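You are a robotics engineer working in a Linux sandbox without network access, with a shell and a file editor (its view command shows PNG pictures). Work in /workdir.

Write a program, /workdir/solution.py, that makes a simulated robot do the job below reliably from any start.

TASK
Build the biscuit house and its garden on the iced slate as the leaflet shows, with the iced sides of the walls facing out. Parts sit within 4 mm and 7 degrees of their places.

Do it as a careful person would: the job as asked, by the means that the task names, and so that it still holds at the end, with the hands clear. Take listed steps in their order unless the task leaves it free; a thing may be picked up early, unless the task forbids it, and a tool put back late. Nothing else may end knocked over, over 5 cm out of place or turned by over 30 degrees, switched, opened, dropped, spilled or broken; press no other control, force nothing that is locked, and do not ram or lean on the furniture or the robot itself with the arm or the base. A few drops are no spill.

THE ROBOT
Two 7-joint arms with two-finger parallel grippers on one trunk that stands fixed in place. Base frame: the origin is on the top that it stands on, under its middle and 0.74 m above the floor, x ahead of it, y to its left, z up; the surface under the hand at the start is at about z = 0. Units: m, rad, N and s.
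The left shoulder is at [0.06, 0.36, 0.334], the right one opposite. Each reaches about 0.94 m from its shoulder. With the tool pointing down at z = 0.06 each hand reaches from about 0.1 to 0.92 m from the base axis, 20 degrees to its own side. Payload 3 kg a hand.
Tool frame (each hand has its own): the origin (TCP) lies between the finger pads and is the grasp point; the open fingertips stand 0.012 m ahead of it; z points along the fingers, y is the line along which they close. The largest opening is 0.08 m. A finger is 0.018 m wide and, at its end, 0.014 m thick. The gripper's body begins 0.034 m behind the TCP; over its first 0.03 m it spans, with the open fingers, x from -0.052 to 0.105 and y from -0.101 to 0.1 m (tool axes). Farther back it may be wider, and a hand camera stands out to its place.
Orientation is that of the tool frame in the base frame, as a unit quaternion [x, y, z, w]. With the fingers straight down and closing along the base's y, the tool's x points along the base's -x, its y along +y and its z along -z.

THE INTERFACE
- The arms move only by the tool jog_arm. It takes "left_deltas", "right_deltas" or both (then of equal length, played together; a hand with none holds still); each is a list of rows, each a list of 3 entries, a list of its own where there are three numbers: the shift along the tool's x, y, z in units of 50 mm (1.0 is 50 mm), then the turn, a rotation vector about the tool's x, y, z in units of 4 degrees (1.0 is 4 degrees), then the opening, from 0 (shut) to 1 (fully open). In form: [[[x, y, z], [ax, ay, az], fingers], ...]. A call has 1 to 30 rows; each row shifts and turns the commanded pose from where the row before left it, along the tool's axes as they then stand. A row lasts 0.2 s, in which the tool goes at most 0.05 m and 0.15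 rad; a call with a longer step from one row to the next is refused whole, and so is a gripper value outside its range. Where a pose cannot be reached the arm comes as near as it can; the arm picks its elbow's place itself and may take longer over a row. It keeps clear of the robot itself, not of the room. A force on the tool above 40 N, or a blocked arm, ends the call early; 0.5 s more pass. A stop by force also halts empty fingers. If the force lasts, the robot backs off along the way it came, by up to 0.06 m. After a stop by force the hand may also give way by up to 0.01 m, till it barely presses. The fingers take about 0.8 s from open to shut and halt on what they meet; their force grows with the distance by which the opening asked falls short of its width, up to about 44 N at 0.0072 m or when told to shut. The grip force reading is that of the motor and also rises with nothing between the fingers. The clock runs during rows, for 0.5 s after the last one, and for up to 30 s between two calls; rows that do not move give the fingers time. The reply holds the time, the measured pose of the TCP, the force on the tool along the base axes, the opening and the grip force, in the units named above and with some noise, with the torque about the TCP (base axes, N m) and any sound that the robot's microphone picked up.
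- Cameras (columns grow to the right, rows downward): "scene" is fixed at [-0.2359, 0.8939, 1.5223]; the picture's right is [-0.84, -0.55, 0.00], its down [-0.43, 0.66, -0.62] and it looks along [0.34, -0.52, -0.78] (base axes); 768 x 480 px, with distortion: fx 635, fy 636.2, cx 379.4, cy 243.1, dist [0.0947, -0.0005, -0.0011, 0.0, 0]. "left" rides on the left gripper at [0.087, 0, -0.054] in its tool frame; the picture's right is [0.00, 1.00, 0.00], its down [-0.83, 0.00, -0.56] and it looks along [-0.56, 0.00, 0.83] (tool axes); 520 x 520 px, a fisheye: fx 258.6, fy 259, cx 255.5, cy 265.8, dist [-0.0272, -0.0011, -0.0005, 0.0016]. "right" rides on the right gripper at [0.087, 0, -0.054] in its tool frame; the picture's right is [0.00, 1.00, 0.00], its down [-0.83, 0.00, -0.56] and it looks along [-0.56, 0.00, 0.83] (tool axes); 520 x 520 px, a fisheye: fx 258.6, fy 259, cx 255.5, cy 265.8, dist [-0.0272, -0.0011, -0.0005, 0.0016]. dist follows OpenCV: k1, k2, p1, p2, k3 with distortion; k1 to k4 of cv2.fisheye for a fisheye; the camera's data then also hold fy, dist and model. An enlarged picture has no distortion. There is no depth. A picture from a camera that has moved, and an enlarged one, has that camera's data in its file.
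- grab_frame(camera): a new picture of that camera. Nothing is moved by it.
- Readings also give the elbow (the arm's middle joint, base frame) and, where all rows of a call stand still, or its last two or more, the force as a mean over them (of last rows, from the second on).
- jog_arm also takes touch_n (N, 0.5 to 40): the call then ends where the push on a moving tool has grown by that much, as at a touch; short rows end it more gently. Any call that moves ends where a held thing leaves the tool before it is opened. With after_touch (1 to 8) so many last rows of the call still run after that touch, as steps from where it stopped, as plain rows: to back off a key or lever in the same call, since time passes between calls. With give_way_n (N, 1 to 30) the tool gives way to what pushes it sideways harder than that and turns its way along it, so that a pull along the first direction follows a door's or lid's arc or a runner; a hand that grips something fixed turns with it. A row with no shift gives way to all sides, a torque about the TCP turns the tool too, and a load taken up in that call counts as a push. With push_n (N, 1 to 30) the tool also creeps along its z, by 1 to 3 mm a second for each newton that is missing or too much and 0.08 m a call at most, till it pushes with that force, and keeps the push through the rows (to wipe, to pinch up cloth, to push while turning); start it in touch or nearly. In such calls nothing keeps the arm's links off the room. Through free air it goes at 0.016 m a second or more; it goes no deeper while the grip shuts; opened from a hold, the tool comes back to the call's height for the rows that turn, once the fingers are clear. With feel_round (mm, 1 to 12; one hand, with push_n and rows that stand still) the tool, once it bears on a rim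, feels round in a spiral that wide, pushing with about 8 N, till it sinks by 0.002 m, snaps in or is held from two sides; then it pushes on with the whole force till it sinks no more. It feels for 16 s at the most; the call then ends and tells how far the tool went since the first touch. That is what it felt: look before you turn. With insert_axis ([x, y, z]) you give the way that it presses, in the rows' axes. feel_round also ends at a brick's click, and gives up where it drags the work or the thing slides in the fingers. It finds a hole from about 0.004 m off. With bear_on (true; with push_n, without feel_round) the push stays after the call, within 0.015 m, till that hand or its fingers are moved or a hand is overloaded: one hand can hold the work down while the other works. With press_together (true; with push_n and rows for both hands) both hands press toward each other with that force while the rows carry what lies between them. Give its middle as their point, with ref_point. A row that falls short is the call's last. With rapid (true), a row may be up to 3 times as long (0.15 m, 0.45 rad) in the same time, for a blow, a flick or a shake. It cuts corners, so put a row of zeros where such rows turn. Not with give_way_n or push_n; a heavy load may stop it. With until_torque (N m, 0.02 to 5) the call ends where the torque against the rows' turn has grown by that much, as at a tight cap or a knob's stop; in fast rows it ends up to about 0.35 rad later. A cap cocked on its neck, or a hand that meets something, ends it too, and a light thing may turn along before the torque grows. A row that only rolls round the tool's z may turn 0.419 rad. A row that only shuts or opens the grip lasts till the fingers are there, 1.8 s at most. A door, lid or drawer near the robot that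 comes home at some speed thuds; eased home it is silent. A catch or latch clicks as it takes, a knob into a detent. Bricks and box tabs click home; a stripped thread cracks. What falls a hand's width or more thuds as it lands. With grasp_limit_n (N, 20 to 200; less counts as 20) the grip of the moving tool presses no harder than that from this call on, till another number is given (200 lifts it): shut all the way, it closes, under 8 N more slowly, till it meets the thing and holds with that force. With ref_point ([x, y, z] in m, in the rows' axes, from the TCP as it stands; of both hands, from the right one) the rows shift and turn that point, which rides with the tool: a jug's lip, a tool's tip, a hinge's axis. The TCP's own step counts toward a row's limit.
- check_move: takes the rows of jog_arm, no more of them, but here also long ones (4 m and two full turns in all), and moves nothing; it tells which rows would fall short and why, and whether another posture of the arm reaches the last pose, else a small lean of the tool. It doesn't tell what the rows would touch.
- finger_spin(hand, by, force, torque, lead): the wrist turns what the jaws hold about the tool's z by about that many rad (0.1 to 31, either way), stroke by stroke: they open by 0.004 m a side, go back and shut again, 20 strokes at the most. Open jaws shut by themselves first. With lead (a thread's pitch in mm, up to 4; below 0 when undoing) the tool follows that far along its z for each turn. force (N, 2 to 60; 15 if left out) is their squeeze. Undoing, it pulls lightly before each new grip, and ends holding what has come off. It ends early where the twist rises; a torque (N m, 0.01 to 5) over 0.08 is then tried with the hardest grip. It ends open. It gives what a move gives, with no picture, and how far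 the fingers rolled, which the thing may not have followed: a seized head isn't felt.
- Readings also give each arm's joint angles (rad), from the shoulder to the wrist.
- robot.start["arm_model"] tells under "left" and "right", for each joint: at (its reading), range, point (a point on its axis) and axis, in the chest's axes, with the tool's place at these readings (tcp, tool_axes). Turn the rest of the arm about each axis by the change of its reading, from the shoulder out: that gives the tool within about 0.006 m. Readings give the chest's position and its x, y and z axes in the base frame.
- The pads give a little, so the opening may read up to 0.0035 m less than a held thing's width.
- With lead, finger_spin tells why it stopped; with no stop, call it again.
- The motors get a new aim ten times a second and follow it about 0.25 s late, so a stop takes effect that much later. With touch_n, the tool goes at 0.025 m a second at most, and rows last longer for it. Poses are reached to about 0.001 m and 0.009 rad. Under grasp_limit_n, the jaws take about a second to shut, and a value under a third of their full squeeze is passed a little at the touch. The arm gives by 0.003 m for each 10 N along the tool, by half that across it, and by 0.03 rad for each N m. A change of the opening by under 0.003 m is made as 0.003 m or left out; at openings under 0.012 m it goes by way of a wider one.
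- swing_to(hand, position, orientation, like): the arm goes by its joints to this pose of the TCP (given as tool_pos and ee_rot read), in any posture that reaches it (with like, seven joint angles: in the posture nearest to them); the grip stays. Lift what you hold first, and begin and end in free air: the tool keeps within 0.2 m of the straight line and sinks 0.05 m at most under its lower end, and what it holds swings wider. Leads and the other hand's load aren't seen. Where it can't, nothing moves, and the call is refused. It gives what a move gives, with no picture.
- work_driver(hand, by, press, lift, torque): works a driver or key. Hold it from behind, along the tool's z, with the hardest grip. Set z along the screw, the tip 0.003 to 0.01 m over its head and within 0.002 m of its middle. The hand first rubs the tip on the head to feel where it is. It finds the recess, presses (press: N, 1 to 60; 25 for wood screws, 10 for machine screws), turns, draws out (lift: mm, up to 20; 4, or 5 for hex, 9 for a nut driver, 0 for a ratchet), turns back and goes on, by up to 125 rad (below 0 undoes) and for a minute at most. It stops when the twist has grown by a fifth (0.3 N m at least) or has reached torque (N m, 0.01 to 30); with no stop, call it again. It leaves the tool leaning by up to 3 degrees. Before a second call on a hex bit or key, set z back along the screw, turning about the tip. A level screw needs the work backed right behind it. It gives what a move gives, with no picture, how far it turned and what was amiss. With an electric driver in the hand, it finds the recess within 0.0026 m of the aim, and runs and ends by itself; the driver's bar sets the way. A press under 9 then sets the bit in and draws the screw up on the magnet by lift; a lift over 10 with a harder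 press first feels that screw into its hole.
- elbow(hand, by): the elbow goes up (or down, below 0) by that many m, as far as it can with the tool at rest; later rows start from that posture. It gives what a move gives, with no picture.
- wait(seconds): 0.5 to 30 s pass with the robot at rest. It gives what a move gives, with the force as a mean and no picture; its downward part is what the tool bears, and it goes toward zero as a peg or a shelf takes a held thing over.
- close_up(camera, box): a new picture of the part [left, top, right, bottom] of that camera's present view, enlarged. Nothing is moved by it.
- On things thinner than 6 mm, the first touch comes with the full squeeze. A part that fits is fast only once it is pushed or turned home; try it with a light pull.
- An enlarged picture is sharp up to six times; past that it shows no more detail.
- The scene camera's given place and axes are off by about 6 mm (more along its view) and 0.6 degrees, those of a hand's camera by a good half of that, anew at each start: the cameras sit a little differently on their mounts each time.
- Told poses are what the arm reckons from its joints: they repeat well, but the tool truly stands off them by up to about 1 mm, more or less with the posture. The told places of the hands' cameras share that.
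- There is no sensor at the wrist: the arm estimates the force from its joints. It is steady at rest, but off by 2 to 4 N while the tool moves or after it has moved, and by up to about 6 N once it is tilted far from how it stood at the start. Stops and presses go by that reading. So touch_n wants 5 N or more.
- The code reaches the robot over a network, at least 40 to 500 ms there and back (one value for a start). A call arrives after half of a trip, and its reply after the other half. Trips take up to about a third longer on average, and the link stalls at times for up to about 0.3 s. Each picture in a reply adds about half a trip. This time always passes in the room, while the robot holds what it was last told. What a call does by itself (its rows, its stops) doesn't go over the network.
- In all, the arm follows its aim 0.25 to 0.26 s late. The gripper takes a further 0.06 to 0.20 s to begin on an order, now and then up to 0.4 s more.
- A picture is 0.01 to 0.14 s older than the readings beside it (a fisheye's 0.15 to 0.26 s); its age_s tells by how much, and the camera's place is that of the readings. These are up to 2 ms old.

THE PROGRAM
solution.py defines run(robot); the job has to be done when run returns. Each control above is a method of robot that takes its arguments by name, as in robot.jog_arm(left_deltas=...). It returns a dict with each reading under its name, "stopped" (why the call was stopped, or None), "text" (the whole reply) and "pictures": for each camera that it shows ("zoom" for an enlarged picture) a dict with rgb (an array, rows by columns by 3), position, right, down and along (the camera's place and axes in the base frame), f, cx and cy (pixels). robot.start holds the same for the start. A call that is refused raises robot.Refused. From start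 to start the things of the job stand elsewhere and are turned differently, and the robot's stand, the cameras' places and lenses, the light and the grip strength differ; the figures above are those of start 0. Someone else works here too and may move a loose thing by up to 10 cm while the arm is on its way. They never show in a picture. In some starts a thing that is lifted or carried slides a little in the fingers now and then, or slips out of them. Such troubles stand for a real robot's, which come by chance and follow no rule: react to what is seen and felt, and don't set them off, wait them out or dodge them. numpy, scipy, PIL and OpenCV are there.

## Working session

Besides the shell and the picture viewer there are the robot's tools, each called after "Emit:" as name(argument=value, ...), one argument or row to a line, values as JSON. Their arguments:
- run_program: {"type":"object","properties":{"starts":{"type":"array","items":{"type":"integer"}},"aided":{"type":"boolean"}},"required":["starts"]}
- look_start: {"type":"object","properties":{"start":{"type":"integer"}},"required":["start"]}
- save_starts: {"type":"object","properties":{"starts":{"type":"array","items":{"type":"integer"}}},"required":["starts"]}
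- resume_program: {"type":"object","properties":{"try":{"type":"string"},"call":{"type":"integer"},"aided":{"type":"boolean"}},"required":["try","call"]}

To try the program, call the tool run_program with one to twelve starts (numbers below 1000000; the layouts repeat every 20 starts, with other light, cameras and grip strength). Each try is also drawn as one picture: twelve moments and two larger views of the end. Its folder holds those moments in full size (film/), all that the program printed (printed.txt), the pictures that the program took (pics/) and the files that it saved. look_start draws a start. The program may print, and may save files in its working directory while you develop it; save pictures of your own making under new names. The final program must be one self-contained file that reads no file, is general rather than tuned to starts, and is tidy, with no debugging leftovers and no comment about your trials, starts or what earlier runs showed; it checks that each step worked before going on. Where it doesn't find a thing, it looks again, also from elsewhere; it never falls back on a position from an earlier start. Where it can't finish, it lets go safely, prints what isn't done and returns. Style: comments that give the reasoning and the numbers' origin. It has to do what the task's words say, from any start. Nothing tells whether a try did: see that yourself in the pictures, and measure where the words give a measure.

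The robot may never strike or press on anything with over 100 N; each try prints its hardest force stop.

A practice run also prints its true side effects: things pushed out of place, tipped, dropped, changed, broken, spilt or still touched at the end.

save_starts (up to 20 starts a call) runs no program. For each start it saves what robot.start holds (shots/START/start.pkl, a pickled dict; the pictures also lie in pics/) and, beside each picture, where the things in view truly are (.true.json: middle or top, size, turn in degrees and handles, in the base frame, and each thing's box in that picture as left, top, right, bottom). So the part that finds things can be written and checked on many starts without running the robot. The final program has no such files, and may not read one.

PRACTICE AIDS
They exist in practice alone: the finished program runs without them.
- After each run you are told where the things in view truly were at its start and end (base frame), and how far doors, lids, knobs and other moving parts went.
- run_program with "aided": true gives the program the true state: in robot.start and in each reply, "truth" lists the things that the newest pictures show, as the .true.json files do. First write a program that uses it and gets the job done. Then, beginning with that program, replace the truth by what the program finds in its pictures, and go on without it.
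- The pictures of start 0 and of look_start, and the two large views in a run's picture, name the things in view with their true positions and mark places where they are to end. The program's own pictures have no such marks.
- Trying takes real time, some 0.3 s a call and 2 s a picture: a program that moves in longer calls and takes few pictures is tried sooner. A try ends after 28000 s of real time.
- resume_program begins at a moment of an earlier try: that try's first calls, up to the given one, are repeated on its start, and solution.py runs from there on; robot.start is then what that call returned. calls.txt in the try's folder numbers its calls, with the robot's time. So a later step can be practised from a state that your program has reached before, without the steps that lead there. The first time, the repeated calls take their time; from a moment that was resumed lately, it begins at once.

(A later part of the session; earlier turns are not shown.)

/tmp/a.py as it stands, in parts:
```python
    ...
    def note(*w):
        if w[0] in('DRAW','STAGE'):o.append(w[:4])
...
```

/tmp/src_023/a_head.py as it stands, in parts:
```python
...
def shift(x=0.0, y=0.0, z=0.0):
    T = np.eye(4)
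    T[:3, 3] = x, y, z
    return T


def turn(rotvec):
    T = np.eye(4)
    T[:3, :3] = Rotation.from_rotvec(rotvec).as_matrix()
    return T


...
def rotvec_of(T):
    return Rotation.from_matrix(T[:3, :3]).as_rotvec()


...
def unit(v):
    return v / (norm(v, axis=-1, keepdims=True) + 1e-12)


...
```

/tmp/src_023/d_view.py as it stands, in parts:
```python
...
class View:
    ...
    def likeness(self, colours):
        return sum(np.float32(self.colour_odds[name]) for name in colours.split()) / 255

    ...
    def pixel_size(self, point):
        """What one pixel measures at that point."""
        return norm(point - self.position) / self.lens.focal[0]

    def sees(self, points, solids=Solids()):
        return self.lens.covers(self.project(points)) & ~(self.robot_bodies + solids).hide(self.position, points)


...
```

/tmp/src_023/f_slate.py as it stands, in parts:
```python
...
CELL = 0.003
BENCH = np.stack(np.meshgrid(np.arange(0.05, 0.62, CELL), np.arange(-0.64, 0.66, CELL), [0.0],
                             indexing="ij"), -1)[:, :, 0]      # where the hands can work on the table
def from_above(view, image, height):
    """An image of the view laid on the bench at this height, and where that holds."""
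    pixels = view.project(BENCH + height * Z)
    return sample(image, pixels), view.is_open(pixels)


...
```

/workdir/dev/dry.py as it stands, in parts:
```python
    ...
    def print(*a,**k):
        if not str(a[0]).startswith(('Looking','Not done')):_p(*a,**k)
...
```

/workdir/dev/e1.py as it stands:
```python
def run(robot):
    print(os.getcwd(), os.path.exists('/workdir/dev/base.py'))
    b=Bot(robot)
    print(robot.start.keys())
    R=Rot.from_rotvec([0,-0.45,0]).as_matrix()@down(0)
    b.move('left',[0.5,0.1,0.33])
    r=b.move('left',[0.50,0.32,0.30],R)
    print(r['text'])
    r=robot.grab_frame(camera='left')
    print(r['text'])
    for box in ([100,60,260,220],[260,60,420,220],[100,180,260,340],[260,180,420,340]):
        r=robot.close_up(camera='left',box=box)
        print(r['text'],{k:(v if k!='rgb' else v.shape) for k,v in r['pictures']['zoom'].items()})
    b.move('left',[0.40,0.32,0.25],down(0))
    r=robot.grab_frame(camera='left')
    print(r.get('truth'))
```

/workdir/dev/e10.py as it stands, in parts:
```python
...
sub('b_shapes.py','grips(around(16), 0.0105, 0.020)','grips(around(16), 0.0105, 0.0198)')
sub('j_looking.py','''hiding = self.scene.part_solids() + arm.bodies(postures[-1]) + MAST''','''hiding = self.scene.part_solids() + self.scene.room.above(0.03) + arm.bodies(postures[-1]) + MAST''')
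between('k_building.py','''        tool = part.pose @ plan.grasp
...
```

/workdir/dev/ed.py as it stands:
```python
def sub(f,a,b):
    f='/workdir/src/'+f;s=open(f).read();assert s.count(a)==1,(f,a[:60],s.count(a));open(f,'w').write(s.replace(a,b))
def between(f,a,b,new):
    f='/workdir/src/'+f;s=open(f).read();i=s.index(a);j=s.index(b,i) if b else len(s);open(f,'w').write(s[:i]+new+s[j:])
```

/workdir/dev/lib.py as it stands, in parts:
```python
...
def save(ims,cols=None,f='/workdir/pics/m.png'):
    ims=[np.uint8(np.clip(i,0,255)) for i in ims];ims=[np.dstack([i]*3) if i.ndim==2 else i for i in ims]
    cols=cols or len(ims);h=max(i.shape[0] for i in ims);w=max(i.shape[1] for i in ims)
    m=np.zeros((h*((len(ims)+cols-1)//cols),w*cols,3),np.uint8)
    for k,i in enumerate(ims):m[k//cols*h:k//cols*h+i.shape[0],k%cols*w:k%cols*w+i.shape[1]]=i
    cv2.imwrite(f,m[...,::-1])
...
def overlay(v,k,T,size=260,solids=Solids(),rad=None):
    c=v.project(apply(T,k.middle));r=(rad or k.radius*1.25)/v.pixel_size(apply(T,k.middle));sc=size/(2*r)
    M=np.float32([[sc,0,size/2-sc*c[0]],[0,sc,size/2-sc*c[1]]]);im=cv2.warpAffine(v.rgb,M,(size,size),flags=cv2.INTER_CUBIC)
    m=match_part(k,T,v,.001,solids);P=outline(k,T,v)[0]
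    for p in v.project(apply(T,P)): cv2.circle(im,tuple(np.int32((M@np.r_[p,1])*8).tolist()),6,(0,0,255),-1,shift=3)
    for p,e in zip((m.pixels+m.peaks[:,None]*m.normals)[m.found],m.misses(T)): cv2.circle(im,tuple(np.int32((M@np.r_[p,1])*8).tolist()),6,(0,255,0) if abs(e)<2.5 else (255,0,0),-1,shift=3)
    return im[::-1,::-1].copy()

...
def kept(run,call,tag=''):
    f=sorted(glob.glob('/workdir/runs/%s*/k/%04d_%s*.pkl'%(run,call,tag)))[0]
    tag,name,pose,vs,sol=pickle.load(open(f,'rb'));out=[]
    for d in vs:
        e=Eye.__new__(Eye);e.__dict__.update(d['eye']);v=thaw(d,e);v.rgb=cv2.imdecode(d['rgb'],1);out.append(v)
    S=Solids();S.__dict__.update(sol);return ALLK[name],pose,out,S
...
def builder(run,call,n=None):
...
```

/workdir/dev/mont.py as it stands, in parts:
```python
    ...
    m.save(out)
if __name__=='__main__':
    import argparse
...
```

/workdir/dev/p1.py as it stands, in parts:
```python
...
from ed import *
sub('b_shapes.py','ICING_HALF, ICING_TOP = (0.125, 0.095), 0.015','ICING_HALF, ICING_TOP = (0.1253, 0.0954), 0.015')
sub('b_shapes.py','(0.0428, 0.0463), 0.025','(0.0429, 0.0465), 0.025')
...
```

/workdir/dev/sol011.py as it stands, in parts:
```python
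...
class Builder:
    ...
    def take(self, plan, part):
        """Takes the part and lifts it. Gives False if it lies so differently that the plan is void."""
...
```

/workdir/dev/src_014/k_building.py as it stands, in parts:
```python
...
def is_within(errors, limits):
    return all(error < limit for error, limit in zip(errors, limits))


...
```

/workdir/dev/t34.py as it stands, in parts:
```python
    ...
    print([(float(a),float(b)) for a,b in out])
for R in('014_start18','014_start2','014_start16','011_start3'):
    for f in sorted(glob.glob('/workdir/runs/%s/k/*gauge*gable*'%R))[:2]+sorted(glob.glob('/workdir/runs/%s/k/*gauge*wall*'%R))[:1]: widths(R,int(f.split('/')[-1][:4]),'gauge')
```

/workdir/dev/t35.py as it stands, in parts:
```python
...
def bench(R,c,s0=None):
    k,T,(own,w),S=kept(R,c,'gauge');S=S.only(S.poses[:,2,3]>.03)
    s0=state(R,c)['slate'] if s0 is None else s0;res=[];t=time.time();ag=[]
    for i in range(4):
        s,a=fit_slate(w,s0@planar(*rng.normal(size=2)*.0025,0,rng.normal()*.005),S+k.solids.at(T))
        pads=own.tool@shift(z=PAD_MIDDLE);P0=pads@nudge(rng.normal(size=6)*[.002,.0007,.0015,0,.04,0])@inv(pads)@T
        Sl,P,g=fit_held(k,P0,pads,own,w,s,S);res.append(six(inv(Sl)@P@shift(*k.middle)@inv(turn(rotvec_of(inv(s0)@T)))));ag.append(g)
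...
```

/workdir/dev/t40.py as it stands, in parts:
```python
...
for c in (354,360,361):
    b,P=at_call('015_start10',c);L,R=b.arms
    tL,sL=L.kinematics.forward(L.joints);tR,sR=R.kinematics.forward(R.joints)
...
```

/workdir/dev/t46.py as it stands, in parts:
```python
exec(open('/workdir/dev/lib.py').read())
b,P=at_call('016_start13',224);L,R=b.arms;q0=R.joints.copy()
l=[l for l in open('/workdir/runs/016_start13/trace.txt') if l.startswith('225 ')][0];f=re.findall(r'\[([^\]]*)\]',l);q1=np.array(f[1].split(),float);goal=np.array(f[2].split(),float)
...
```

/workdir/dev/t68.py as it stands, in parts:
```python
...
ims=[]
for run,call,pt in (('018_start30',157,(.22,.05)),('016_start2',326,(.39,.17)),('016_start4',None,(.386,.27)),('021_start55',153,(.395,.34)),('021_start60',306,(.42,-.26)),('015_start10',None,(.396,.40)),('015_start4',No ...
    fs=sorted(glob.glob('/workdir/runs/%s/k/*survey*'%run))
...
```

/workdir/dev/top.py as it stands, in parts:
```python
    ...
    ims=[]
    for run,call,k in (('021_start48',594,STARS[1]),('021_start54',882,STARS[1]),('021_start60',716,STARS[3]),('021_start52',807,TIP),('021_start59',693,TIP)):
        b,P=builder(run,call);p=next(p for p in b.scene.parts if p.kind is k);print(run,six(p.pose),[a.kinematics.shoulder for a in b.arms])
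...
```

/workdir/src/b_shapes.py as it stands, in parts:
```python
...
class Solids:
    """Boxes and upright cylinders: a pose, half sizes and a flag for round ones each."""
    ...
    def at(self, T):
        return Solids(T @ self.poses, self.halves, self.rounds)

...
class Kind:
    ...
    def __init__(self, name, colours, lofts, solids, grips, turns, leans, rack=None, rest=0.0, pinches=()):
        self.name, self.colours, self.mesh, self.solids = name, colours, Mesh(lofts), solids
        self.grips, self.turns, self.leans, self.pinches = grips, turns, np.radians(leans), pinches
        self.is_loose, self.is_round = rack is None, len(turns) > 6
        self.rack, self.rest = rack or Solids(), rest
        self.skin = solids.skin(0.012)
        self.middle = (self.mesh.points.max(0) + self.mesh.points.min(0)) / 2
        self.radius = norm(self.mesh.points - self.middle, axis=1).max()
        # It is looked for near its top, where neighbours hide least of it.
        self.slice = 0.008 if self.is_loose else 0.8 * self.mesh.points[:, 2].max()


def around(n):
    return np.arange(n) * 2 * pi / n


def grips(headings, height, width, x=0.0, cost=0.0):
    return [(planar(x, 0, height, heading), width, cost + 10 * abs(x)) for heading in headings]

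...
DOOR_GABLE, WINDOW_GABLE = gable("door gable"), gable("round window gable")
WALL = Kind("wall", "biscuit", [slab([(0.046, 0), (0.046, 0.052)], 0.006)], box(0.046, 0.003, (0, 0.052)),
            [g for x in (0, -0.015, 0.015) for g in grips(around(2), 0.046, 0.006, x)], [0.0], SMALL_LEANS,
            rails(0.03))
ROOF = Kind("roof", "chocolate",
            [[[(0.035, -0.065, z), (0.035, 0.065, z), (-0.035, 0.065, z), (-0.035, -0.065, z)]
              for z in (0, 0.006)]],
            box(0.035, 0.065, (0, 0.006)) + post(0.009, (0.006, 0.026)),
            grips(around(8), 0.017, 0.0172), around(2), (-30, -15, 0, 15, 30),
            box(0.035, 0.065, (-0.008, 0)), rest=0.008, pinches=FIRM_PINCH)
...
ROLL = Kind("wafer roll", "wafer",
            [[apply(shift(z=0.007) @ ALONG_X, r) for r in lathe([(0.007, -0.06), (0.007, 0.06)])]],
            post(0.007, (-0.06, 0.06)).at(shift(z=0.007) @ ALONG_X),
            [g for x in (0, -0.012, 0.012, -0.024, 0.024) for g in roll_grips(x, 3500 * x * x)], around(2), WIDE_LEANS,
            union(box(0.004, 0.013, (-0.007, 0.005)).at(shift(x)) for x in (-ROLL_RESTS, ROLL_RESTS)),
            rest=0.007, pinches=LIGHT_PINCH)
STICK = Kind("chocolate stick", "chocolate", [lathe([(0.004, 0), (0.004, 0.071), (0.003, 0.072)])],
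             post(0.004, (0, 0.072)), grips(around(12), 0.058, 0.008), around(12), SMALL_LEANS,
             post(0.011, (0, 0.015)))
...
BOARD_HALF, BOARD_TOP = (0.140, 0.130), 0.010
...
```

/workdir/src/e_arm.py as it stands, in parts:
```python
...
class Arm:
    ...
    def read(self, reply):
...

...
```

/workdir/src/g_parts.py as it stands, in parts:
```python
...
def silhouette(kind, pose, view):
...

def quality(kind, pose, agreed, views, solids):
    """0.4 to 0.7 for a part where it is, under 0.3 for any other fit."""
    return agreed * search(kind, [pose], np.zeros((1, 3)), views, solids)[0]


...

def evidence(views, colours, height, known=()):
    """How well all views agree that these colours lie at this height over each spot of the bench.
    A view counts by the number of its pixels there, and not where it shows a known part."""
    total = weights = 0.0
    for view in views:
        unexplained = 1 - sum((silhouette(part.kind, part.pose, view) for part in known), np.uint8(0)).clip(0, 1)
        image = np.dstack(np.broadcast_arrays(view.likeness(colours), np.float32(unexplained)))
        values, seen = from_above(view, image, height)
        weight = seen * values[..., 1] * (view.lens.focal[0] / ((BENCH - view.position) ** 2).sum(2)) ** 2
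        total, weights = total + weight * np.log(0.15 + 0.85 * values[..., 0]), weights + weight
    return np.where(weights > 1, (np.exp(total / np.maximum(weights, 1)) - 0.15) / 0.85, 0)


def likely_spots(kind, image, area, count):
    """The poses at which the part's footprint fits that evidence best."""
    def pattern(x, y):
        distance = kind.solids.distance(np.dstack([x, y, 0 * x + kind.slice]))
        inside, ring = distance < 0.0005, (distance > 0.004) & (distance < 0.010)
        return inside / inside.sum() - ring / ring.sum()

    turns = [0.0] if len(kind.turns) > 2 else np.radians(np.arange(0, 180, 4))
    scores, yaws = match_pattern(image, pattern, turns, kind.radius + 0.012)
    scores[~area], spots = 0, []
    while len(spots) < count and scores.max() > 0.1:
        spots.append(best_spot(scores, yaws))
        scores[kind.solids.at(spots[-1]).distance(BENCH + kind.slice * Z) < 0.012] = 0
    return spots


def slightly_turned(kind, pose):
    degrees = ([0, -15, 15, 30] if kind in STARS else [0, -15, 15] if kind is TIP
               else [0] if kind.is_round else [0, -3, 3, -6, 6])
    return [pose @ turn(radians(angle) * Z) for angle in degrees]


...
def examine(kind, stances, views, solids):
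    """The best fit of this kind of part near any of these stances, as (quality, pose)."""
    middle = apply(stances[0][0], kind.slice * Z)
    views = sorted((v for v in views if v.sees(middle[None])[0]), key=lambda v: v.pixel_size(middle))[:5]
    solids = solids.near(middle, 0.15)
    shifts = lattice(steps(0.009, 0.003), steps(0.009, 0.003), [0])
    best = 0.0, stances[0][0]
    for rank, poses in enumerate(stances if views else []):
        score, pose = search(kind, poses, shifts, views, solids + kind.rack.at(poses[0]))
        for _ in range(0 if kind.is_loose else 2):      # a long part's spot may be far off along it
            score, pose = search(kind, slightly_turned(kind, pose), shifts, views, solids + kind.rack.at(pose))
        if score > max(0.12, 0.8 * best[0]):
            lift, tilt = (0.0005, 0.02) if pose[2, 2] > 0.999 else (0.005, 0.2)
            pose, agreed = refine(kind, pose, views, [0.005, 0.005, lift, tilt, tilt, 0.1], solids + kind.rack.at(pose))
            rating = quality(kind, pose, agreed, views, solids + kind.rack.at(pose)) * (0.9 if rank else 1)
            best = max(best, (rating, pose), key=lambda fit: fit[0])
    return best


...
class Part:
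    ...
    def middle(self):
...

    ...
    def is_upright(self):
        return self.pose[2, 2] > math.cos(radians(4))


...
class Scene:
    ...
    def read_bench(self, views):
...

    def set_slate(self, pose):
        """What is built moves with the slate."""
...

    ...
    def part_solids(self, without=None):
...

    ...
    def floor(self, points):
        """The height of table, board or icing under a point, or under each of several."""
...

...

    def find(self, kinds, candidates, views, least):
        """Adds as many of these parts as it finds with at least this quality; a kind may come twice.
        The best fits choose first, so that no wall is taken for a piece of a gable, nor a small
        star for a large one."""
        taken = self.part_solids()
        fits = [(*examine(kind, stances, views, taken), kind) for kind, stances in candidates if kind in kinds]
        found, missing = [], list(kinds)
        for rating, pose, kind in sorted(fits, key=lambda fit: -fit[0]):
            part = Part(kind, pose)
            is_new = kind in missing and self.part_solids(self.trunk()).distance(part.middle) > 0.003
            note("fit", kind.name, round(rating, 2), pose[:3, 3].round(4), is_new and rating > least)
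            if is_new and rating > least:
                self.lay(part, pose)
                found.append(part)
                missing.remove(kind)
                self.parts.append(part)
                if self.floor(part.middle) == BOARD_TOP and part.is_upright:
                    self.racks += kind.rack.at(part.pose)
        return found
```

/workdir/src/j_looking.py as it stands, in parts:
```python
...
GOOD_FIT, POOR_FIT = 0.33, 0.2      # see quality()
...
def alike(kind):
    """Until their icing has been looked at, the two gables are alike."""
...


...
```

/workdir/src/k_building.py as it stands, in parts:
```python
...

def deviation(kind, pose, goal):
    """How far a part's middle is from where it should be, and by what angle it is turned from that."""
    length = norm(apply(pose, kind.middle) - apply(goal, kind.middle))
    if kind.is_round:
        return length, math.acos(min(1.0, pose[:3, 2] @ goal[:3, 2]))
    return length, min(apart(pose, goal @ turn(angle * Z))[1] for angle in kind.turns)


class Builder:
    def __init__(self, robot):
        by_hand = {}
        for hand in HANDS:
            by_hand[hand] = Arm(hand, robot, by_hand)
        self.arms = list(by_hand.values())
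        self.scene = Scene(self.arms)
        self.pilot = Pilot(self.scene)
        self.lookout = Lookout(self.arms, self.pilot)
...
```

```bash
cd /workdir && sed -n 60,212p src/f_slate.py | grep -v '^$' | head -110; export OMP_NUM_THREADS=1; cat > /tmp/v.py <<'E'
import sys;sys.path.insert(0,'/workdir/dev')
from lib import *
C=[('014_start2',109),('015_start10',154),('015_start4',304),('016_start13',413),('016_start2',248),('016_start4',275),('018_start30',157),('021_start55',153),('021_start60',306),('023_start61',376),('023_start66',338),('023_start74',310)]
ims=[]
for r,c in C:
    k,T,vs,S=kept(r,c,'survey')
    tot=0;W=0
    for v in vs:
        val,seen=from_above(v,np.float32(v.rgb),0.012)
        w=seen*(v.lens.focal[0]/((BENCH-v.position)**2).sum(2))**4*(unit(v.position-BENCH)[...,2])**24
        tot=tot+val*w[...,None];W=W+w
    im=np.uint8(tot/np.maximum(W,1e-9)[...,None])[::-1,::-1]
    im=cv2.resize(im,None,fx=520/im.shape[1],fy=520/im.shape[1],interpolation=cv2.INTER_AREA).copy()
    cv2.putText(im,r,(5,15),0,.5,(255,255,0));ims.append(im)
save(ims,3);print(BENCH.shape,len(vs),[v.rgb.shape for v in vs[:2]])
E
python /tmp/v.py
```

```text
    down, unlike a descent, don't get caught on a neighbouring edge."""
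    chance, guess = np.random.default_rng(0), np.zeros(len(spreads))
    slopes = [np.array([m.offsets_at(poses(0.1 * step)[i]) - m.offsets_at(poses(0 * step)[i])
                        for step in np.diag(spreads)]) * 10 for i, m in enumerate(matches)]
    for width, blur in ((1.3, 7), (0.7, 5), (0.35, 3), (0.15, 1)):
        trials = np.r_[[guess], guess + width * chance.normal(size=(1500, len(spreads)))]
        scores = -2 * (trials ** 2).sum(1)
        for m, rates in zip(matches, slopes):
            votes = maximum_filter1d(np.maximum(m.strength, 0) / (np.abs(m.strength) + 2), blur)
            columns = np.rint(2 * (trials @ rates - m.offsets[0])).astype(int).clip(0, len(m.offsets) - 1)
            scores += votes[np.arange(len(votes)), columns].sum(1)
        guess = trials[scores.argmax()]
    return guess * spreads
def softened(misses):
    """Residuals whose squares add up to Cauchy's loss, so that wrong matches count little.
    Neighbouring edge points err together: about four of them are worth one measurement."""
    return 0.5 * np.sign(misses) * np.sqrt(np.log1p(misses ** 2))
def solve(residuals, spreads, start):
    """The numbers that make the residuals least, each held near zero by its expected spread."""
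    return spreads * least_squares(lambda u: np.r_[residuals(u * spreads), u], start / spreads,
                                   method="lm", xtol=1e-3, ftol=1e-4, max_nfev=25 * len(spreads)).x
# ---------------------------------------------------------------- the slate and the cameras' calibration
CELL = 0.003
BENCH = np.stack(np.meshgrid(np.arange(0.05, 0.62, CELL), np.arange(-0.64, 0.66, CELL), [0.0],
                             indexing="ij"), -1)[:, :, 0]      # where the hands can work on the table
def from_above(view, image, height):
    """An image of the view laid on the bench at this height, and where that holds."""
    pixels = view.project(BENCH + height * Z)
    return sample(image, pixels), view.is_open(pixels)
def within(x, y, half, grow=0.0, middle=(0, 0)):
    return (np.abs(x - middle[0]) < half[0] + grow) & (np.abs(y - middle[1]) < half[1] + grow)
def match_pattern(image, pattern, turns, radius):
    """For each spot of the bench, how well a pattern of weights fits the image, and at which turn."""
    half = int(radius / CELL)
    u, v = np.mgrid[-half:half + 1, -half:half + 1] * CELL
    padded = cv2.copyMakeBorder(np.float32(image), half, half, half, half, cv2.BORDER_CONSTANT)
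    best, yaws = np.full(image.shape, -np.inf), np.zeros(image.shape)
    for yaw in turns:
        c, s = math.cos(yaw), math.sin(yaw)
        scores = cv2.matchTemplate(padded, np.float32(pattern(c * u + s * v, c * v - s * u)), cv2.TM_CCORR)
        best, yaws = np.maximum(best, scores), np.where(scores > best, yaw, yaws)
    return best, yaws
def best_spot(scores, yaws):
    cell = np.unravel_index(scores.argmax(), scores.shape)
    return planar(*BENCH[cell], yaws[cell])
def slate_pattern(x, y):
    """White icing, a darker band round it, and the house's dark groove, which tells the ends apart."""
    groove = within(x, y, FLOOR_HALF, 0.007, HOUSE) & ~within(x, y, FLOOR_HALF, 0.001, HOUSE)
    icing = within(x, y, ICING_HALF) & ~groove
    band = within(x, y, ICING_HALF, 0.012) & ~within(x, y, ICING_HALF)
    return icing / icing.sum() - 0.7 * band / band.sum() - 0.3 * groove / groove.sum()
def spot_slate(view):
    """The slate's rough pose. Blue light sets the icing off from all the wood."""
    blue, seen = from_above(view, np.float32(view.rgb[..., 2]), ICING_TOP)
    blue = np.where(seen, blue / np.percentile(blue[seen], 95), 0.7)
    return best_spot(*match_pattern(np.minimum(blue, 1) - 0.7, slate_pattern, around(120), 0.18))
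def slate_edges(eye):
    """The slate's edges as seen from a point in its frame: points, tangents, outward directions
    and the sign of the step in brightness. A side of slate or icing that faces the eye ends at
    its foot; grooves and sockets show by the shade in them, which begins a little under their
    rounded rims. The heights come from one joint fit to pictures from all sides."""
    rectangles = [((0, 0), ICING_HALF, 0.0142, 0.0146, -1, 0.005), ((0, 0), SLATE_HALF, 0, SLATE_TOP, 1, 0.005),
                  (HOUSE, FLOOR_HALF, 0.0244, 0.0244, -1, 0.003)]
    rectangles += [(slot, FENCE_SLOT_HALF, 0.0219, 0.0219, 1, 0.003) for slot in FENCE_SLOTS]
    rows = []
    for centre, half, foot, top, step, spacing in rectangles:
        for outward in (X, Y, -X, -Y):
            tangent = np.cross(Z, outward)
            middle, length = np.r_[centre, 0] + np.r_[half, 0] * outward, np.abs(tangent[:2]) @ half - spacing
            middle += (foot if (eye - middle) @ outward > 0 else top) * Z
            rows += [np.r_[middle + s * tangent, tangent, outward, step]
                     for s in np.linspace(-length, length, int(2 * length / spacing) + 1)]
    for centre, radius, height in ((SOCKET, SOCKET_BORE, 0.0263), (RING, RING_BORE, 0.0202)):
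        rows += [np.r_[np.r_[centre, height] + radius * outward, np.cross(Z, outward), outward, 1]
                 for outward in map(level, around(20))]
    return np.split(np.array(rows), [3, 6, 9], 1)
def match_slate(view, slate, reach, solids):
    """Looks for the slate's edges within `reach` (m) of where they should be."""
    points, tangents, outward, step = slate_edges(apply(inv(slate), view.position))
    R = slate[:3, :3].T
    reach = max(1.5, reach / view.pixel_size(slate[:3, 3]))
    pixels, normals, offsets, values = profiles(view, view.rgb.mean(2, dtype=np.float32), apply(slate, points),
                                                tangents @ R, outward @ R, reach)
    seen = view.sees(apply(slate, points), solids)
    return Matches(view, slate, points[seen], pixels[seen], normals[seen], offsets,
                   (slope(values) * step)[seen] / 5, reach)
def agreement(matches, pose):
    """The share of the edge points in sight that the pictures show where this pose puts them."""
    hits = sum((np.abs(m.misses(pose)) < 2).sum() for m in matches)
    return hits / max(sum(len(m.points) for m in matches), 12)
def fit_slate(view, slate, solids):
    """The slate's pose as this one view shows it, and how well it agrees. Height and tilt give a
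    little, since each posture of the arm has its own error of up to 1 mm."""
    spreads = np.array([0.004, 0.004, 0.001, radians(0.15), radians(0.15), radians(1)])
    six = best_guess([match_slate(view, slate, 0.01, solids)], lambda six: [slate @ nudge(six)], spreads)
    for reach in (0.0015, 0.001, 0.0008):
        matches = match_slate(view, slate @ nudge(six), reach, solids)
        six = solve(lambda six: softened(matches.misses(slate @ nudge(six))), spreads, six)
    return slate @ nudge(six), agreement([matches], slate @ nudge(six))
def calibrate(eye, views, slate):
    """Finds the camera's true place on the hand, at which all views agree on the slate's pose;
    gives that pose. The robot's data allow for about 3.5 mm and 0.35 degrees."""
    spreads = np.array([0.003] * 3 + [radians(0.4)] * 3 + [0.02, 0.02, 0.0003, 1e-6, 1e-6, radians(5)])
    def residuals(numbers):
        eye.correction = nudge(numbers[:6])
        return np.concatenate([softened(m.misses(slate @ nudge(numbers[6:])) / 2) for m in matches])
    pose, numbers = slate, 0 * spreads
    for reach in (0.012, 0.007, 0.004, 0.002, 0.0015):
        matches = [match_slate(view, pose, reach, Solids()) for view in views]
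        numbers = solve(residuals, spreads, numbers)
(190, 434, 3) 16 [(520, 520, 3), (520, 520, 3)]
```

View /workdir/pics/m.png

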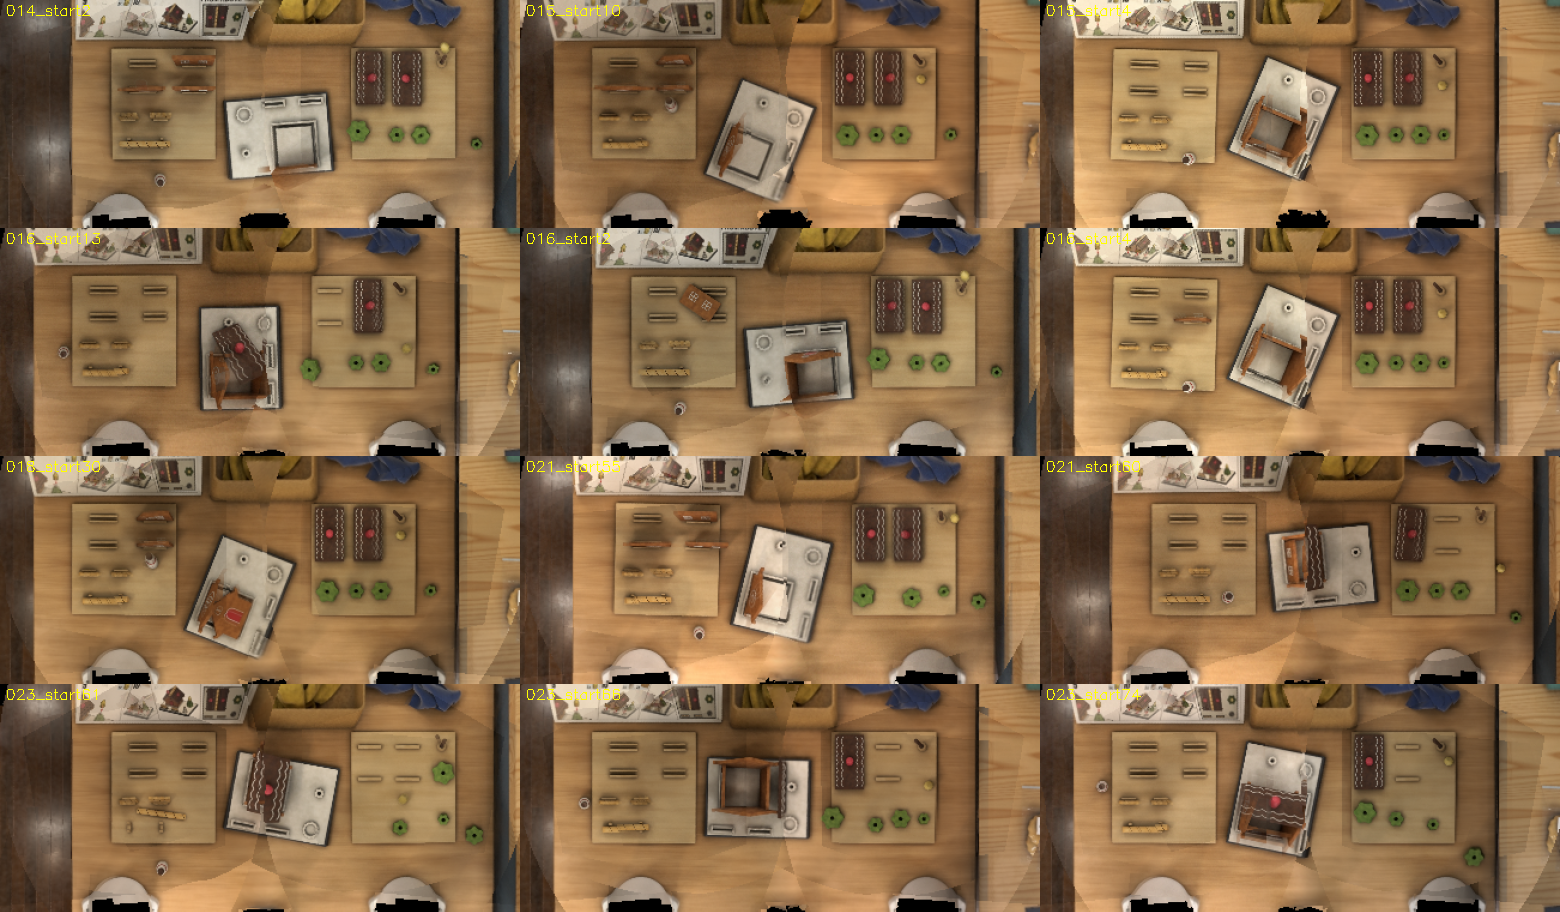

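```bash
cd /workdir && export OMP_NUM_THREADS=1 && cat > /tmp/e.py <<'E'
import sys;sys.path.insert(0,'/workdir/dev')
from ed import *
G='/workdir/src/g_parts.py'
between(G,'def evidence(','def likely_spots(','''def evidence(views, colours, heights, known=()):
    """How well all views agree that these colours lie at this height (or at each of several) over each
    spot of the bench. A view counts by the number of its pixels there, and not where it shows a known part."""
    total, weights = np.zeros((2, np.size(heights), *BENCH.shape[:2]), np.float32)
    for view in views:
        unexplained = 1 - sum((silhouette(part.kind, part.pose, view) for part in known), np.uint8(0)).clip(0, 1)
        image = np.dstack(np.broadcast_arrays(view.likeness(colours), np.float32(unexplained)))
        sharpness = (view.lens.focal[0] / ((BENCH - view.position) ** 2).sum(2)) ** 2
        for i, height in enumerate(np.ravel(heights)):
            values, seen = from_above(view, image, height)
            weights[i] += (weight := seen * values[..., 1] * sharpness)
            total[i] += weight * np.log(0.15 + 0.85 * values[..., 0])
    return np.where(weights > 1, (np.exp(total / np.maximum(weights, 1)) - 0.15) / 0.85, 0).squeeze()


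''')
sub(G,'def slightly_turned(','''def fallen_poses(kind, volume, count):
    """The poses, however tilted, at which the evidence in all LAYERS is high just inside the part's
    edges and low just outside them. Many random poses are tried, and the best of them climb on."""
    mesh, chance = kind.mesh, np.random.default_rng(0)
    some = chance.choice(len(mesh.points), 80)
    points, outward = mesh.points[some] - kind.middle, unit(mesh.normals_a + mesh.normals_b)[some]
    probes = np.r_[points - 0.003 * outward, points + 0.006 * outward]
    cell, volume = np.array([CELL, CELL, LAYERS[1]]), np.moveaxis(volume, 0, 2)

    def scores(turns, middles):
        cells = np.rint((probes @ np.swapaxes(turns, 1, 2) + middles[:, None] - BENCH[0, 0]) / cell).astype(int)
        values = volume.ravel()[np.ravel_multi_index(cells.T, volume.shape, "clip")]
        return values[:len(points)].mean(0) - values[len(points):].mean(0)

    odds = np.float64(volume.ravel()) ** 3 + 1e-12
    spots = np.transpose(np.unravel_index(chance.choice(odds.size, 12000, p=odds / odds.sum()), volume.shape))
    turns = Rotation.from_quat(chance.normal(size=(len(spots), 4))).as_matrix()
    middles = BENCH[0, 0] + cell * spots
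    for width, kept in zip(np.geomspace(1, 0.08, 14), np.int32(np.geomspace(600, 60, 14))):
        best = np.argsort(-scores(turns, middles))[:kept].repeat(12000 // kept)
        turns = Rotation.from_rotvec(0.3 * width * chance.normal(size=(len(best), 3))).as_matrix() @ turns[best]
        middles = middles[best] + 0.008 * width * chance.normal(size=(len(best), 3))
        best = scores(turns, middles).reshape(kept, -1).argmax(1) + np.arange(kept) * (12000 // kept)
        turns, middles = turns[best], middles[best]
    poses = []
    for i in np.argsort(-scores(turns, middles)):
        pose = shift(*middles[i]) @ turn(rotvec_of(turns[i])) @ shift(*-kind.middle)
        if len(poses) < count and not any(is_within(deviation(kind, pose, other), (0.01, 0.3)) for other in poses):
            note("fallen", kind.name, scores(turns[[i]], middles[[i]]).round(2), middles[i].round(3), pose[:3, 2].round(2))
            poses.append(pose)
    return poses


def slightly_turned(''')
sub(G,'''def evidence(''','''LAYERS = np.arange(0, 0.13, 0.005)      # a fallen part may lie as high up as on the roof


def evidence(''')
sub(G,'''    def find(self, kinds''','''    def fallen_stances(self, kinds, views):
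        """The same for parts that may lie in any way, even on other things."""
        for kind in dict.fromkeys(kinds):
            volume = evidence(views, kind.colours, LAYERS, self.parts)
            volume *= self.area & (LAYERS[:, None, None] > self.floor(BENCH).T - 0.002)
            for pose in fallen_poses(kind, volume, 6):
                yield kind, [[pose]]

    def find(self, kinds''')
K='/workdir/src/k_building.py'
s=open(K).read();a=s.index('def deviation(');b=s.index('class Builder')
dev=s[a:b];open(K,'w').write(s[:a]+s[b:])
sub(G,'def quality(',dev+'def quality(')
E
cat dev/ed.py; python /tmp/e.py; cat > /tmp/f.py <<'E'
import sys;sys.path.insert(0,'/workdir/dev')
from lib import *
import lib
lib.note=print
C=[('016_start13',413,ROOF),('016_start2',248,WALL),('018_start30',157,DOOR_GABLE),('023_start61',376,ROLL),('023_start66',338,ROOF),('023_start68',440,STICK)]
def case(r,c,kind):
    b,P=builder(r,c);sc=b.scene
    k,T,vs,S=kept(r,c,'survey');sc.set_slate(T);sc.read_bench(vs)
    lib.note=lambda *a:None
    before=[p for p in sc.parts if not p.place];sc.parts=[p for p in sc.parts if p.place]
    missing=[alike(p.kind) for p in P if not p.part]
    for p in sc.find(missing,[(alike(p.kind),[slightly_turned(p.kind,p.pose)]) for p in before],vs,GOOD_FIT):missing.remove(p.kind)
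    lib.note=print
    return b,P,vs,missing
if __name__=='__main__':
  ims=[]
  for r,c,kind in C:
    b,P,vs,missing=case(r,c,kind);sc=b.scene;t=time.time();print(r,[k.name for k in missing])
    f=sc.find([kind],sc.fallen_stances([kind],vs),vs,0.05);print(time.time()-t)
    if f:
        p=f[0];best=sorted((v for v in vs if v.sees(p.middle[None])[0]),key=lambda v:v.pixel_size(p.middle))[:4]
        ims+=[overlay(v,kind,p.pose,200,sc.part_solids(p)) for v in best]
  save(ims,8)
E
python /tmp/f.py
```

```text
def sub(f,a,b):
    f='/workdir/src/'+f;s=open(f).read();assert s.count(a)==1,(f,a[:60],s.count(a));open(f,'w').write(s.replace(a,b))
def between(f,a,b,new):
    f='/workdir/src/'+f;s=open(f).read();i=s.index(a);j=s.index(b,i) if b else len(s);open(f,'w').write(s[:i]+new+s[j:])
016_start13 ['roof']Traceback (most recent call last):
  File "/tmp/e.py", line 4, in <module>
    between(G,'def evidence(','def likely_spots(','''def evidence(views, colours, heights, known=()):
    ~~~~~~~^^^^^^^^^^^^^^^^^^^^^^^^^^^^^^^^^^^^^^^^^^^^^^^^^^^^^^^^^^^^^^^^^^^^^^^^^^^^^^^^^^^^^^^^^^
        """How well all views agree that these colours lie at this height (or at each of several) over each
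        ^^^^^^^^^^^^^^^^^^^^^^^^^^^^^^^^^^^^^^^^^^^^^^^^^^^^^^^^^^^^^^^^^^^^^^^^^^^^^^^^^^^^^^^^^^^^^^^^^^^
    ...<12 lines>...
    
    
    ''')
    ^^^^
  File "/workdir/dev/ed.py", line 4, in between
    f='/workdir/src/'+f;s=open(f).read();i=s.index(a);j=s.index(b,i) if b else len(s);open(f,'w').write(s[:i]+new+s[j:])
                          ~~~~^^^
FileNotFoundError: [Errno 2] No such file or directory: '/workdir/src//workdir/src/g_parts.py'
Traceback (most recent call last):
  File "/tmp/f.py", line 19, in <module>
    f=sc.find([kind],sc.fallen_stances([kind],vs),vs,0.05);print(time.time()-t)
                     ^^^^^^^^^^^^^^^^^
AttributeError: 'Scene' object has no attribute 'fallen_stances'
```

View /workdir/pics/m.png

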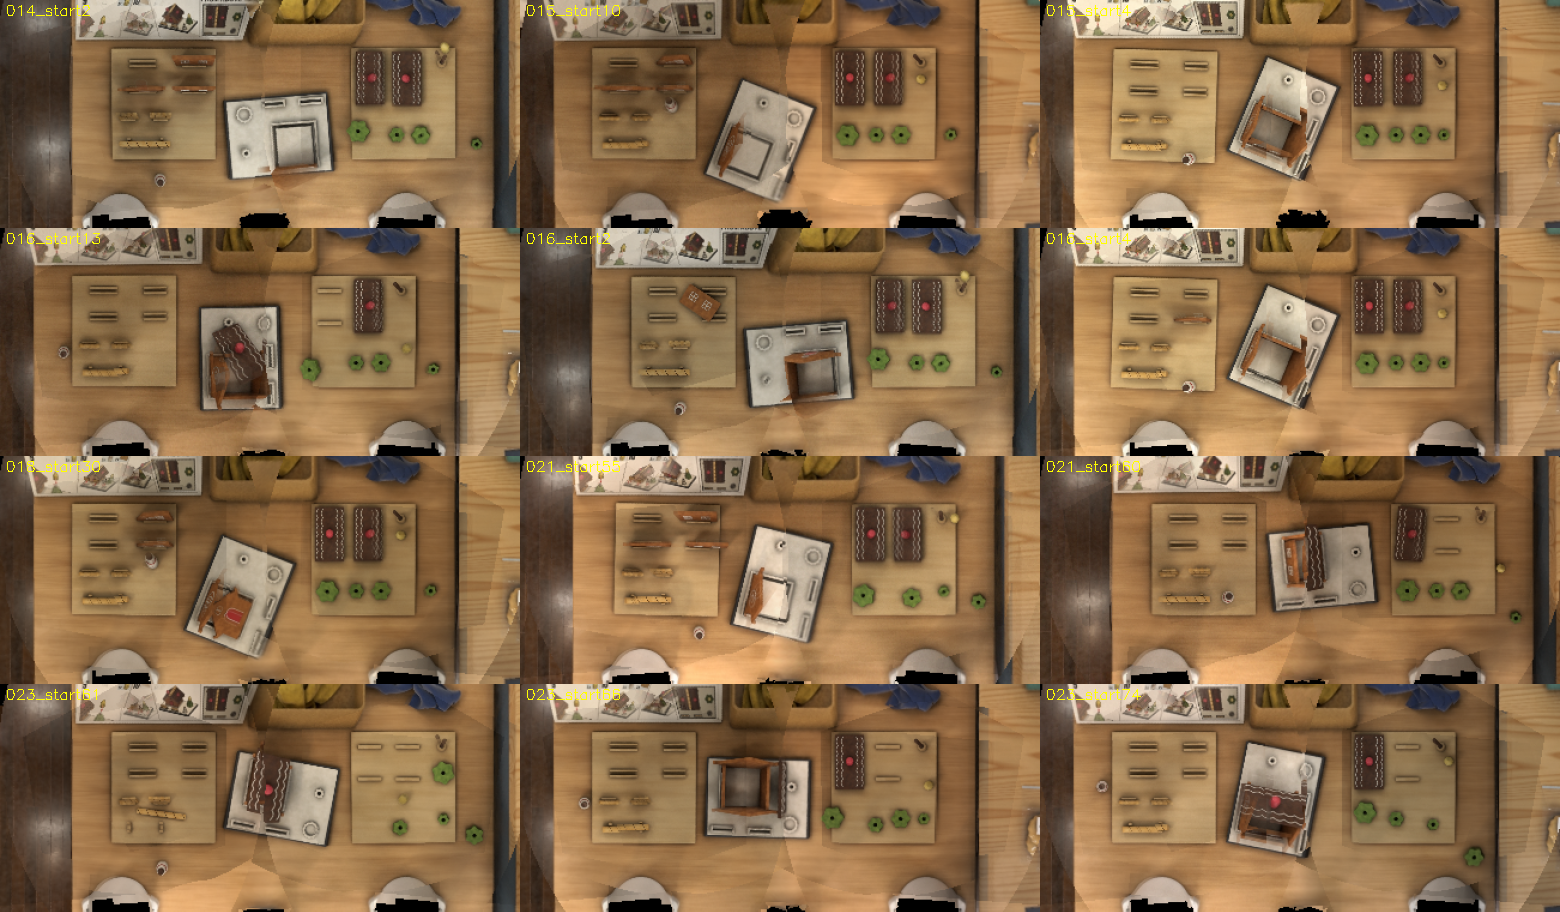

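```bash
cd /workdir && export OMP_NUM_THREADS=1 && sed -i "s#G='/workdir/src/g_parts.py'#G='g_parts.py'#" /tmp/e.py && python /tmp/e.py && python - <<'E'
import sys,re;sys.path.insert(0,'/workdir/dev')
from ed import *
for f in ('g_parts.py','j_looking.py'):
    s=open('/workdir/src/'+f).read();open('/workdir/src/'+f,'w').write(s.replace('kind.rack.at(','kind.rack_under('))
sub('b_shapes.py','''0.8 * self.mesh.points[:, 2].max()
''','''0.8 * self.mesh.points[:, 2].max()

    def rack_under(self, pose):
        return self.rack.at(pose) if is_upright(pose) else Solids()


def is_upright(pose):
    return pose[2, 2] > math.cos(radians(4))
''')
sub('g_parts.py','return self.pose[2, 2] > math.cos(radians(4))','return is_upright(self.pose)')
sub('g_parts.py','== BOARD_TOP and part.is_upright:','== BOARD_TOP:')
E
python /tmp/f.py 2>&1 | cut -c1-110
```

```text
016_start13 ['roof']
fallen roof [0.57] [0.254 0.098 0.07 ] [ 0.76 -0.04 -0.65]
fallen roof [0.53] [0.153 0.576 0.101] [ 0.02 -1.    0.02]
fallen roof [0.53] [0.113 0.576 0.067] [-0.04  1.    0.02]
fallen roof [0.52] [0.167 0.577 0.111] [-0.01 -1.   -0.01]
fallen roof [0.51] [0.26  0.083 0.081] [-0.07 -0.82  0.56]
fallen roof [0.51] [0.159 0.56  0.135] [-0.5   0.86  0.01]
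fit roof 0.07 [0.2512 0.0927 0.0693] True
fit roof 0.06 [0.1135 0.573  0.0659] False
fit roof 0.05 [0.1533 0.5625 0.1383] False
fit roof 0.04 [0.274  0.0834 0.0811] False
fit roof 0.02 [0.1542 0.5816 0.1138] False
fit roof 0.01 [0.162  0.569  0.0995] False
5.31314754486084
016_start2 ['wall']
fallen wall [0.87] [0.429 0.208 0.018] [ 0.83 -0.55  0.08]
fallen wall [0.86] [0.429 0.208 0.018] [-0.83  0.56  0.04]
fallen wall [0.86] [0.43  0.208 0.019] [-0.83  0.56 -0.08]
fallen wall [0.84] [0.43  0.207 0.019] [ 0.84 -0.53  0.13]
fit wall 0.72 [0.4505 0.1944 0.0237] True
fit wall 0.71 [0.4505 0.1944 0.0236] False
fit wall 0.65 [0.4077 0.2234 0.0192] False
fit wall 0.62 [0.4084 0.2244 0.0183] False
5.324861288070679
018_start30 ['door gable']
fallen door gable [0.7] [0.226 0.095 0.024] [0.38 0.93 0.04]
fallen door gable [0.68] [0.227 0.097 0.025] [ 0.37  0.92 -0.13]
fallen door gable [0.56] [0.23  0.1   0.041] [0.41 0.86 0.29]
fallen door gable [0.55] [0.23  0.088 0.017] [ 0.21 -0.98 -0.01]
fallen door gable [0.55] [0.223 0.088 0.038] [ 0.15 -0.99  0.05]
fallen door gable [0.54] [0.225 0.101 0.034] [ 0.25  0.97 -0.  ]
fit door gable 0.5 [0.2103 0.0566 0.0289] True
fit door gable 0.5 [0.2103 0.0566 0.0289] False
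fit door gable 0.46 [0.2103 0.0567 0.0283] False
fit door gable 0.41 [0.2096 0.0561 0.0283] False
fit door gable 0.13 [0.2182 0.1316 0.0173] False
fit door gable 0.08 [0.2177 0.1332 0.0353] False
5.583080768585205
023_start61 ['wafer roll']
fallen wafer roll [0.75] [0.293 0.249 0.012] [-0.85  0.11 -0.51]
fallen wafer roll [0.72] [0.293 0.248 0.014] [-0.84  0.09  0.53]
fallen wafer roll [0.7] [0.295 0.262 0.017] [ 0.78 -0.14  0.61]
fallen wafer roll [0.7] [0.295 0.255 0.015] [-0.98  0.15  0.12]
fallen wafer roll [0.68] [0.295 0.256 0.015] [0.09 0.01 1.  ]
fallen wafer roll [0.67] [0.295 0.271 0.016] [-0.27  0.05 -0.96]
fit wafer roll 0.49 [0.2995 0.2553 0.0143] True
fit wafer roll 0.48 [0.2977 0.2556 0.0077] False
fit wafer roll 0.46 [0.2942 0.256  0.0191] False
fit wafer roll 0.4 [0.2927 0.2496 0.0058] False
fit wafer roll 0.39 [0.2897 0.2655 0.0074] False
fit wafer roll 0.39 [0.3004 0.2637 0.0098] False
5.536441087722778
023_start66 ['roof', 'chocolate stick']
fallen roof [0.58] [0.132 0.58  0.079] [-0.    1.   -0.01]
fallen roof [0.54] [0.355 0.026 0.044] [ 0.02  0.9  -0.44]
fallen roof [0.53] [0.14  0.579 0.09 ] [ 0.04  1.   -0.04]
fallen roof [0.52] [0.434 0.566 0.081] [-0.   -0.98 -0.22]
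fallen roof [0.52] [0.133 0.58  0.083] [-0.01 -1.    0.02]
fallen roof [0.5] [ 0.017 -0.064  0.105] [-0.02 -0.17  0.99]
fit roof 0.21 [0.3596 0.0217 0.0462] True
fit roof 0.11 [0.1193 0.5619 0.075 ] False
fit roof 0.04 [0.428  0.5665 0.0802] False
fit roof 0.04 [-0.0019 -0.0575  0.0954] False
fit roof 0.03 [0.1337 0.5614 0.0902] False
fit roof 0.02 [0.1208 0.5772 0.0799] False
5.38953161239624
023_start68 ['chocolate stick']
fallen chocolate stick [0.74] [ 0.02  -0.475  0.1  ] [-1.  0.  0.]
fallen chocolate stick [0.71] [0.453 0.578 0.021] [ 1.    0.01 -0.05]
fallen chocolate stick [0.71] [0.43  0.578 0.025] [ 0.99  0.01 -0.17]
fallen chocolate stick [0.71] [0.443 0.578 0.022] [ 0.99 -0.01 -0.14]
fallen chocolate stick [0.7] [0.453 0.578 0.02 ] [-1.    0.01 -0.03]
fallen chocolate stick [0.7] [0.471 0.578 0.019] [-0.98  0.01  0.19]
fit chocolate stick 0.07 [ 0.5006  0.5848 -0.0053] True
fit chocolate stick 0.06 [0.4119 0.5796 0.0162] False
fit chocolate stick 0.05 [0.3992 0.5765 0.0284] False
fit chocolate stick 0.03 [ 0.0498 -0.4778  0.1016] False
fit chocolate stick 0.0 [0.4175 0.5774 0.0231] False
fit chocolate stick 0.0 [0.4887 0.5775 0.0213] False
5.099417686462402
```

```bash
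cd /workdir && export OMP_NUM_THREADS=1 && python - <<'E'
import sys,re;sys.path.insert(0,'/workdir/dev')
from ed import *
G='g_parts.py'
sub(G,'def fallen_poses(kind, volume, count):','def fallen_poses(kind, volume, area, count):')
sub(G,'''np.moveaxis(volume, 0, 2)
''','''np.moveaxis(volume, 0, 2)
    inner = np.pad((volume * area[..., None])[1:-1, 1:-1, :-1], [(1, 1), (1, 1), (0, 1)])
''')
sub(G,'''        values = volume.ravel()[np.ravel_multi_index(cells.T, volume.shape, "clip")]
        return values[:len(points)].mean(0) - values[len(points):].mean(0)
''','''        inside, outside = np.split(np.ravel_multi_index(cells.T, volume.shape, "clip"), 2)
        return inner.take(inside).mean(0) - volume.take(outside).mean(0)
''')
sub(G,'np.moveaxis(volume, 0, 2)','np.dstack(volume).copy()')
sub(G,'np.float64(volume.ravel())','np.float64(inner.ravel())')
sub(G,'volume *= self.area & (LAYERS[:, None, None] > self.floor(BENCH).T - 0.002)','volume *= LAYERS[:, None, None] > self.floor(BENCH).T - 0.002')
sub(G,'''fallen_poses(kind, volume, 6):
                yield kind, [[pose]]''','''fallen_poses(kind, volume, self.area, 6):
                yield kind, [[pose], [overturned(kind, pose, Y)]]''')
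sub(G,'def slightly_turned(','''def overturned(kind, pose, axis):
    return pose @ shift(*kind.middle) @ turn(pi * axis) @ shift(*-kind.middle)


def slightly_turned(''')
E
sed -i 's/^  for r,c,kind in C:/  for r,c,kind in [C[int(i)] for i in sys.argv[1:]]:/' /tmp/f.py; python /tmp/f.py 0 4 5 2>&1 | cut -c1-110
```

```text
016_start13 ['roof']
fallen roof [0.57] [0.252 0.093 0.058] [ 0.69 -0.06 -0.72]
fallen roof [0.51] [0.254 0.076 0.066] [-0.13 -0.84  0.53]
fallen roof [0.45] [0.279 0.096 0.066] [-0.4   0.06  0.91]
fallen roof [0.45] [0.25  0.065 0.048] [-0.07  0.8  -0.6 ]
fallen roof [0.45] [0.252 0.078 0.063] [-0.08  0.8  -0.59]
fallen roof [0.43] [0.32  0.09  0.068] [-0.68  0.52 -0.51]
fit roof 0.08 [0.3222 0.0947 0.0708] True
fit roof 0.03 [0.2503 0.0991 0.0572] False
fit roof 0.03 [0.2458 0.074  0.0714] False
fit roof 0.03 [0.2487 0.0678 0.0461] False
fit roof 0.0 [0.254  0.0788 0.0648] False
fit roof 0.0 [0.2806 0.0954 0.0633] False
6.460717439651489
023_start66 ['roof', 'chocolate stick']
fallen roof [0.6] [0.355 0.026 0.044] [-0.03 -0.92  0.4 ]
fallen roof [0.58] [0.365 0.025 0.044] [-0.    0.9  -0.44]
fallen roof [0.54] [0.352 0.025 0.044] [ 0.03  0.91 -0.42]
fallen roof [0.5] [0.366 0.017 0.052] [-0.03 -0.73  0.68]
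fallen roof [0.49] [0.357 0.017 0.052] [ 0.03  0.72 -0.69]
fallen roof [0.48] [0.388 0.025 0.044] [ 0.01  0.9  -0.43]
fit roof 0.23 [0.3599 0.0179 0.0436] True
fit roof 0.22 [0.3594 0.0217 0.0461] False
fit roof 0.22 [0.359  0.0245 0.0402] False
fit roof 0.21 [0.3595 0.0217 0.0461] False
fit roof 0.21 [0.3599 0.0179 0.0436] False
fit roof 0.19 [0.3594 0.0217 0.0461] False
7.51605486869812
023_start68 ['chocolate stick']
fallen chocolate stick [0.61] [0.458 0.059 0.045] [-0.17 -0.88  0.45]
fallen chocolate stick [0.61] [0.461 0.07  0.04 ] [ 0.19  0.88 -0.43]
fallen chocolate stick [0.59] [0.098 0.562 0.101] [ 0.76 -0.28  0.59]
fallen chocolate stick [0.59] [0.329 0.122 0.078] [-0.01 -0.28  0.96]
fallen chocolate stick [0.59] [ 0.517 -0.163 -0.027] [-0.07  0.    1.  ]
fallen chocolate stick [0.58] [0.527 0.231 0.058] [ 0.53  0.08 -0.84]
fit chocolate stick 0.44 [0.4582 0.0885 0.0275] True
fit chocolate stick 0.22 [0.3312 0.1117 0.1116] False
fit chocolate stick 0.19 [0.5137 0.2294 0.0819] False
fit chocolate stick 0.09 [ 0.5353 -0.1675  0.0088] False
fit chocolate stick 0.03 [0.1327 0.5536 0.1146] False
fit chocolate stick 0.0 [0.4541 0.0383 0.0558] False
5.804245233535767
```

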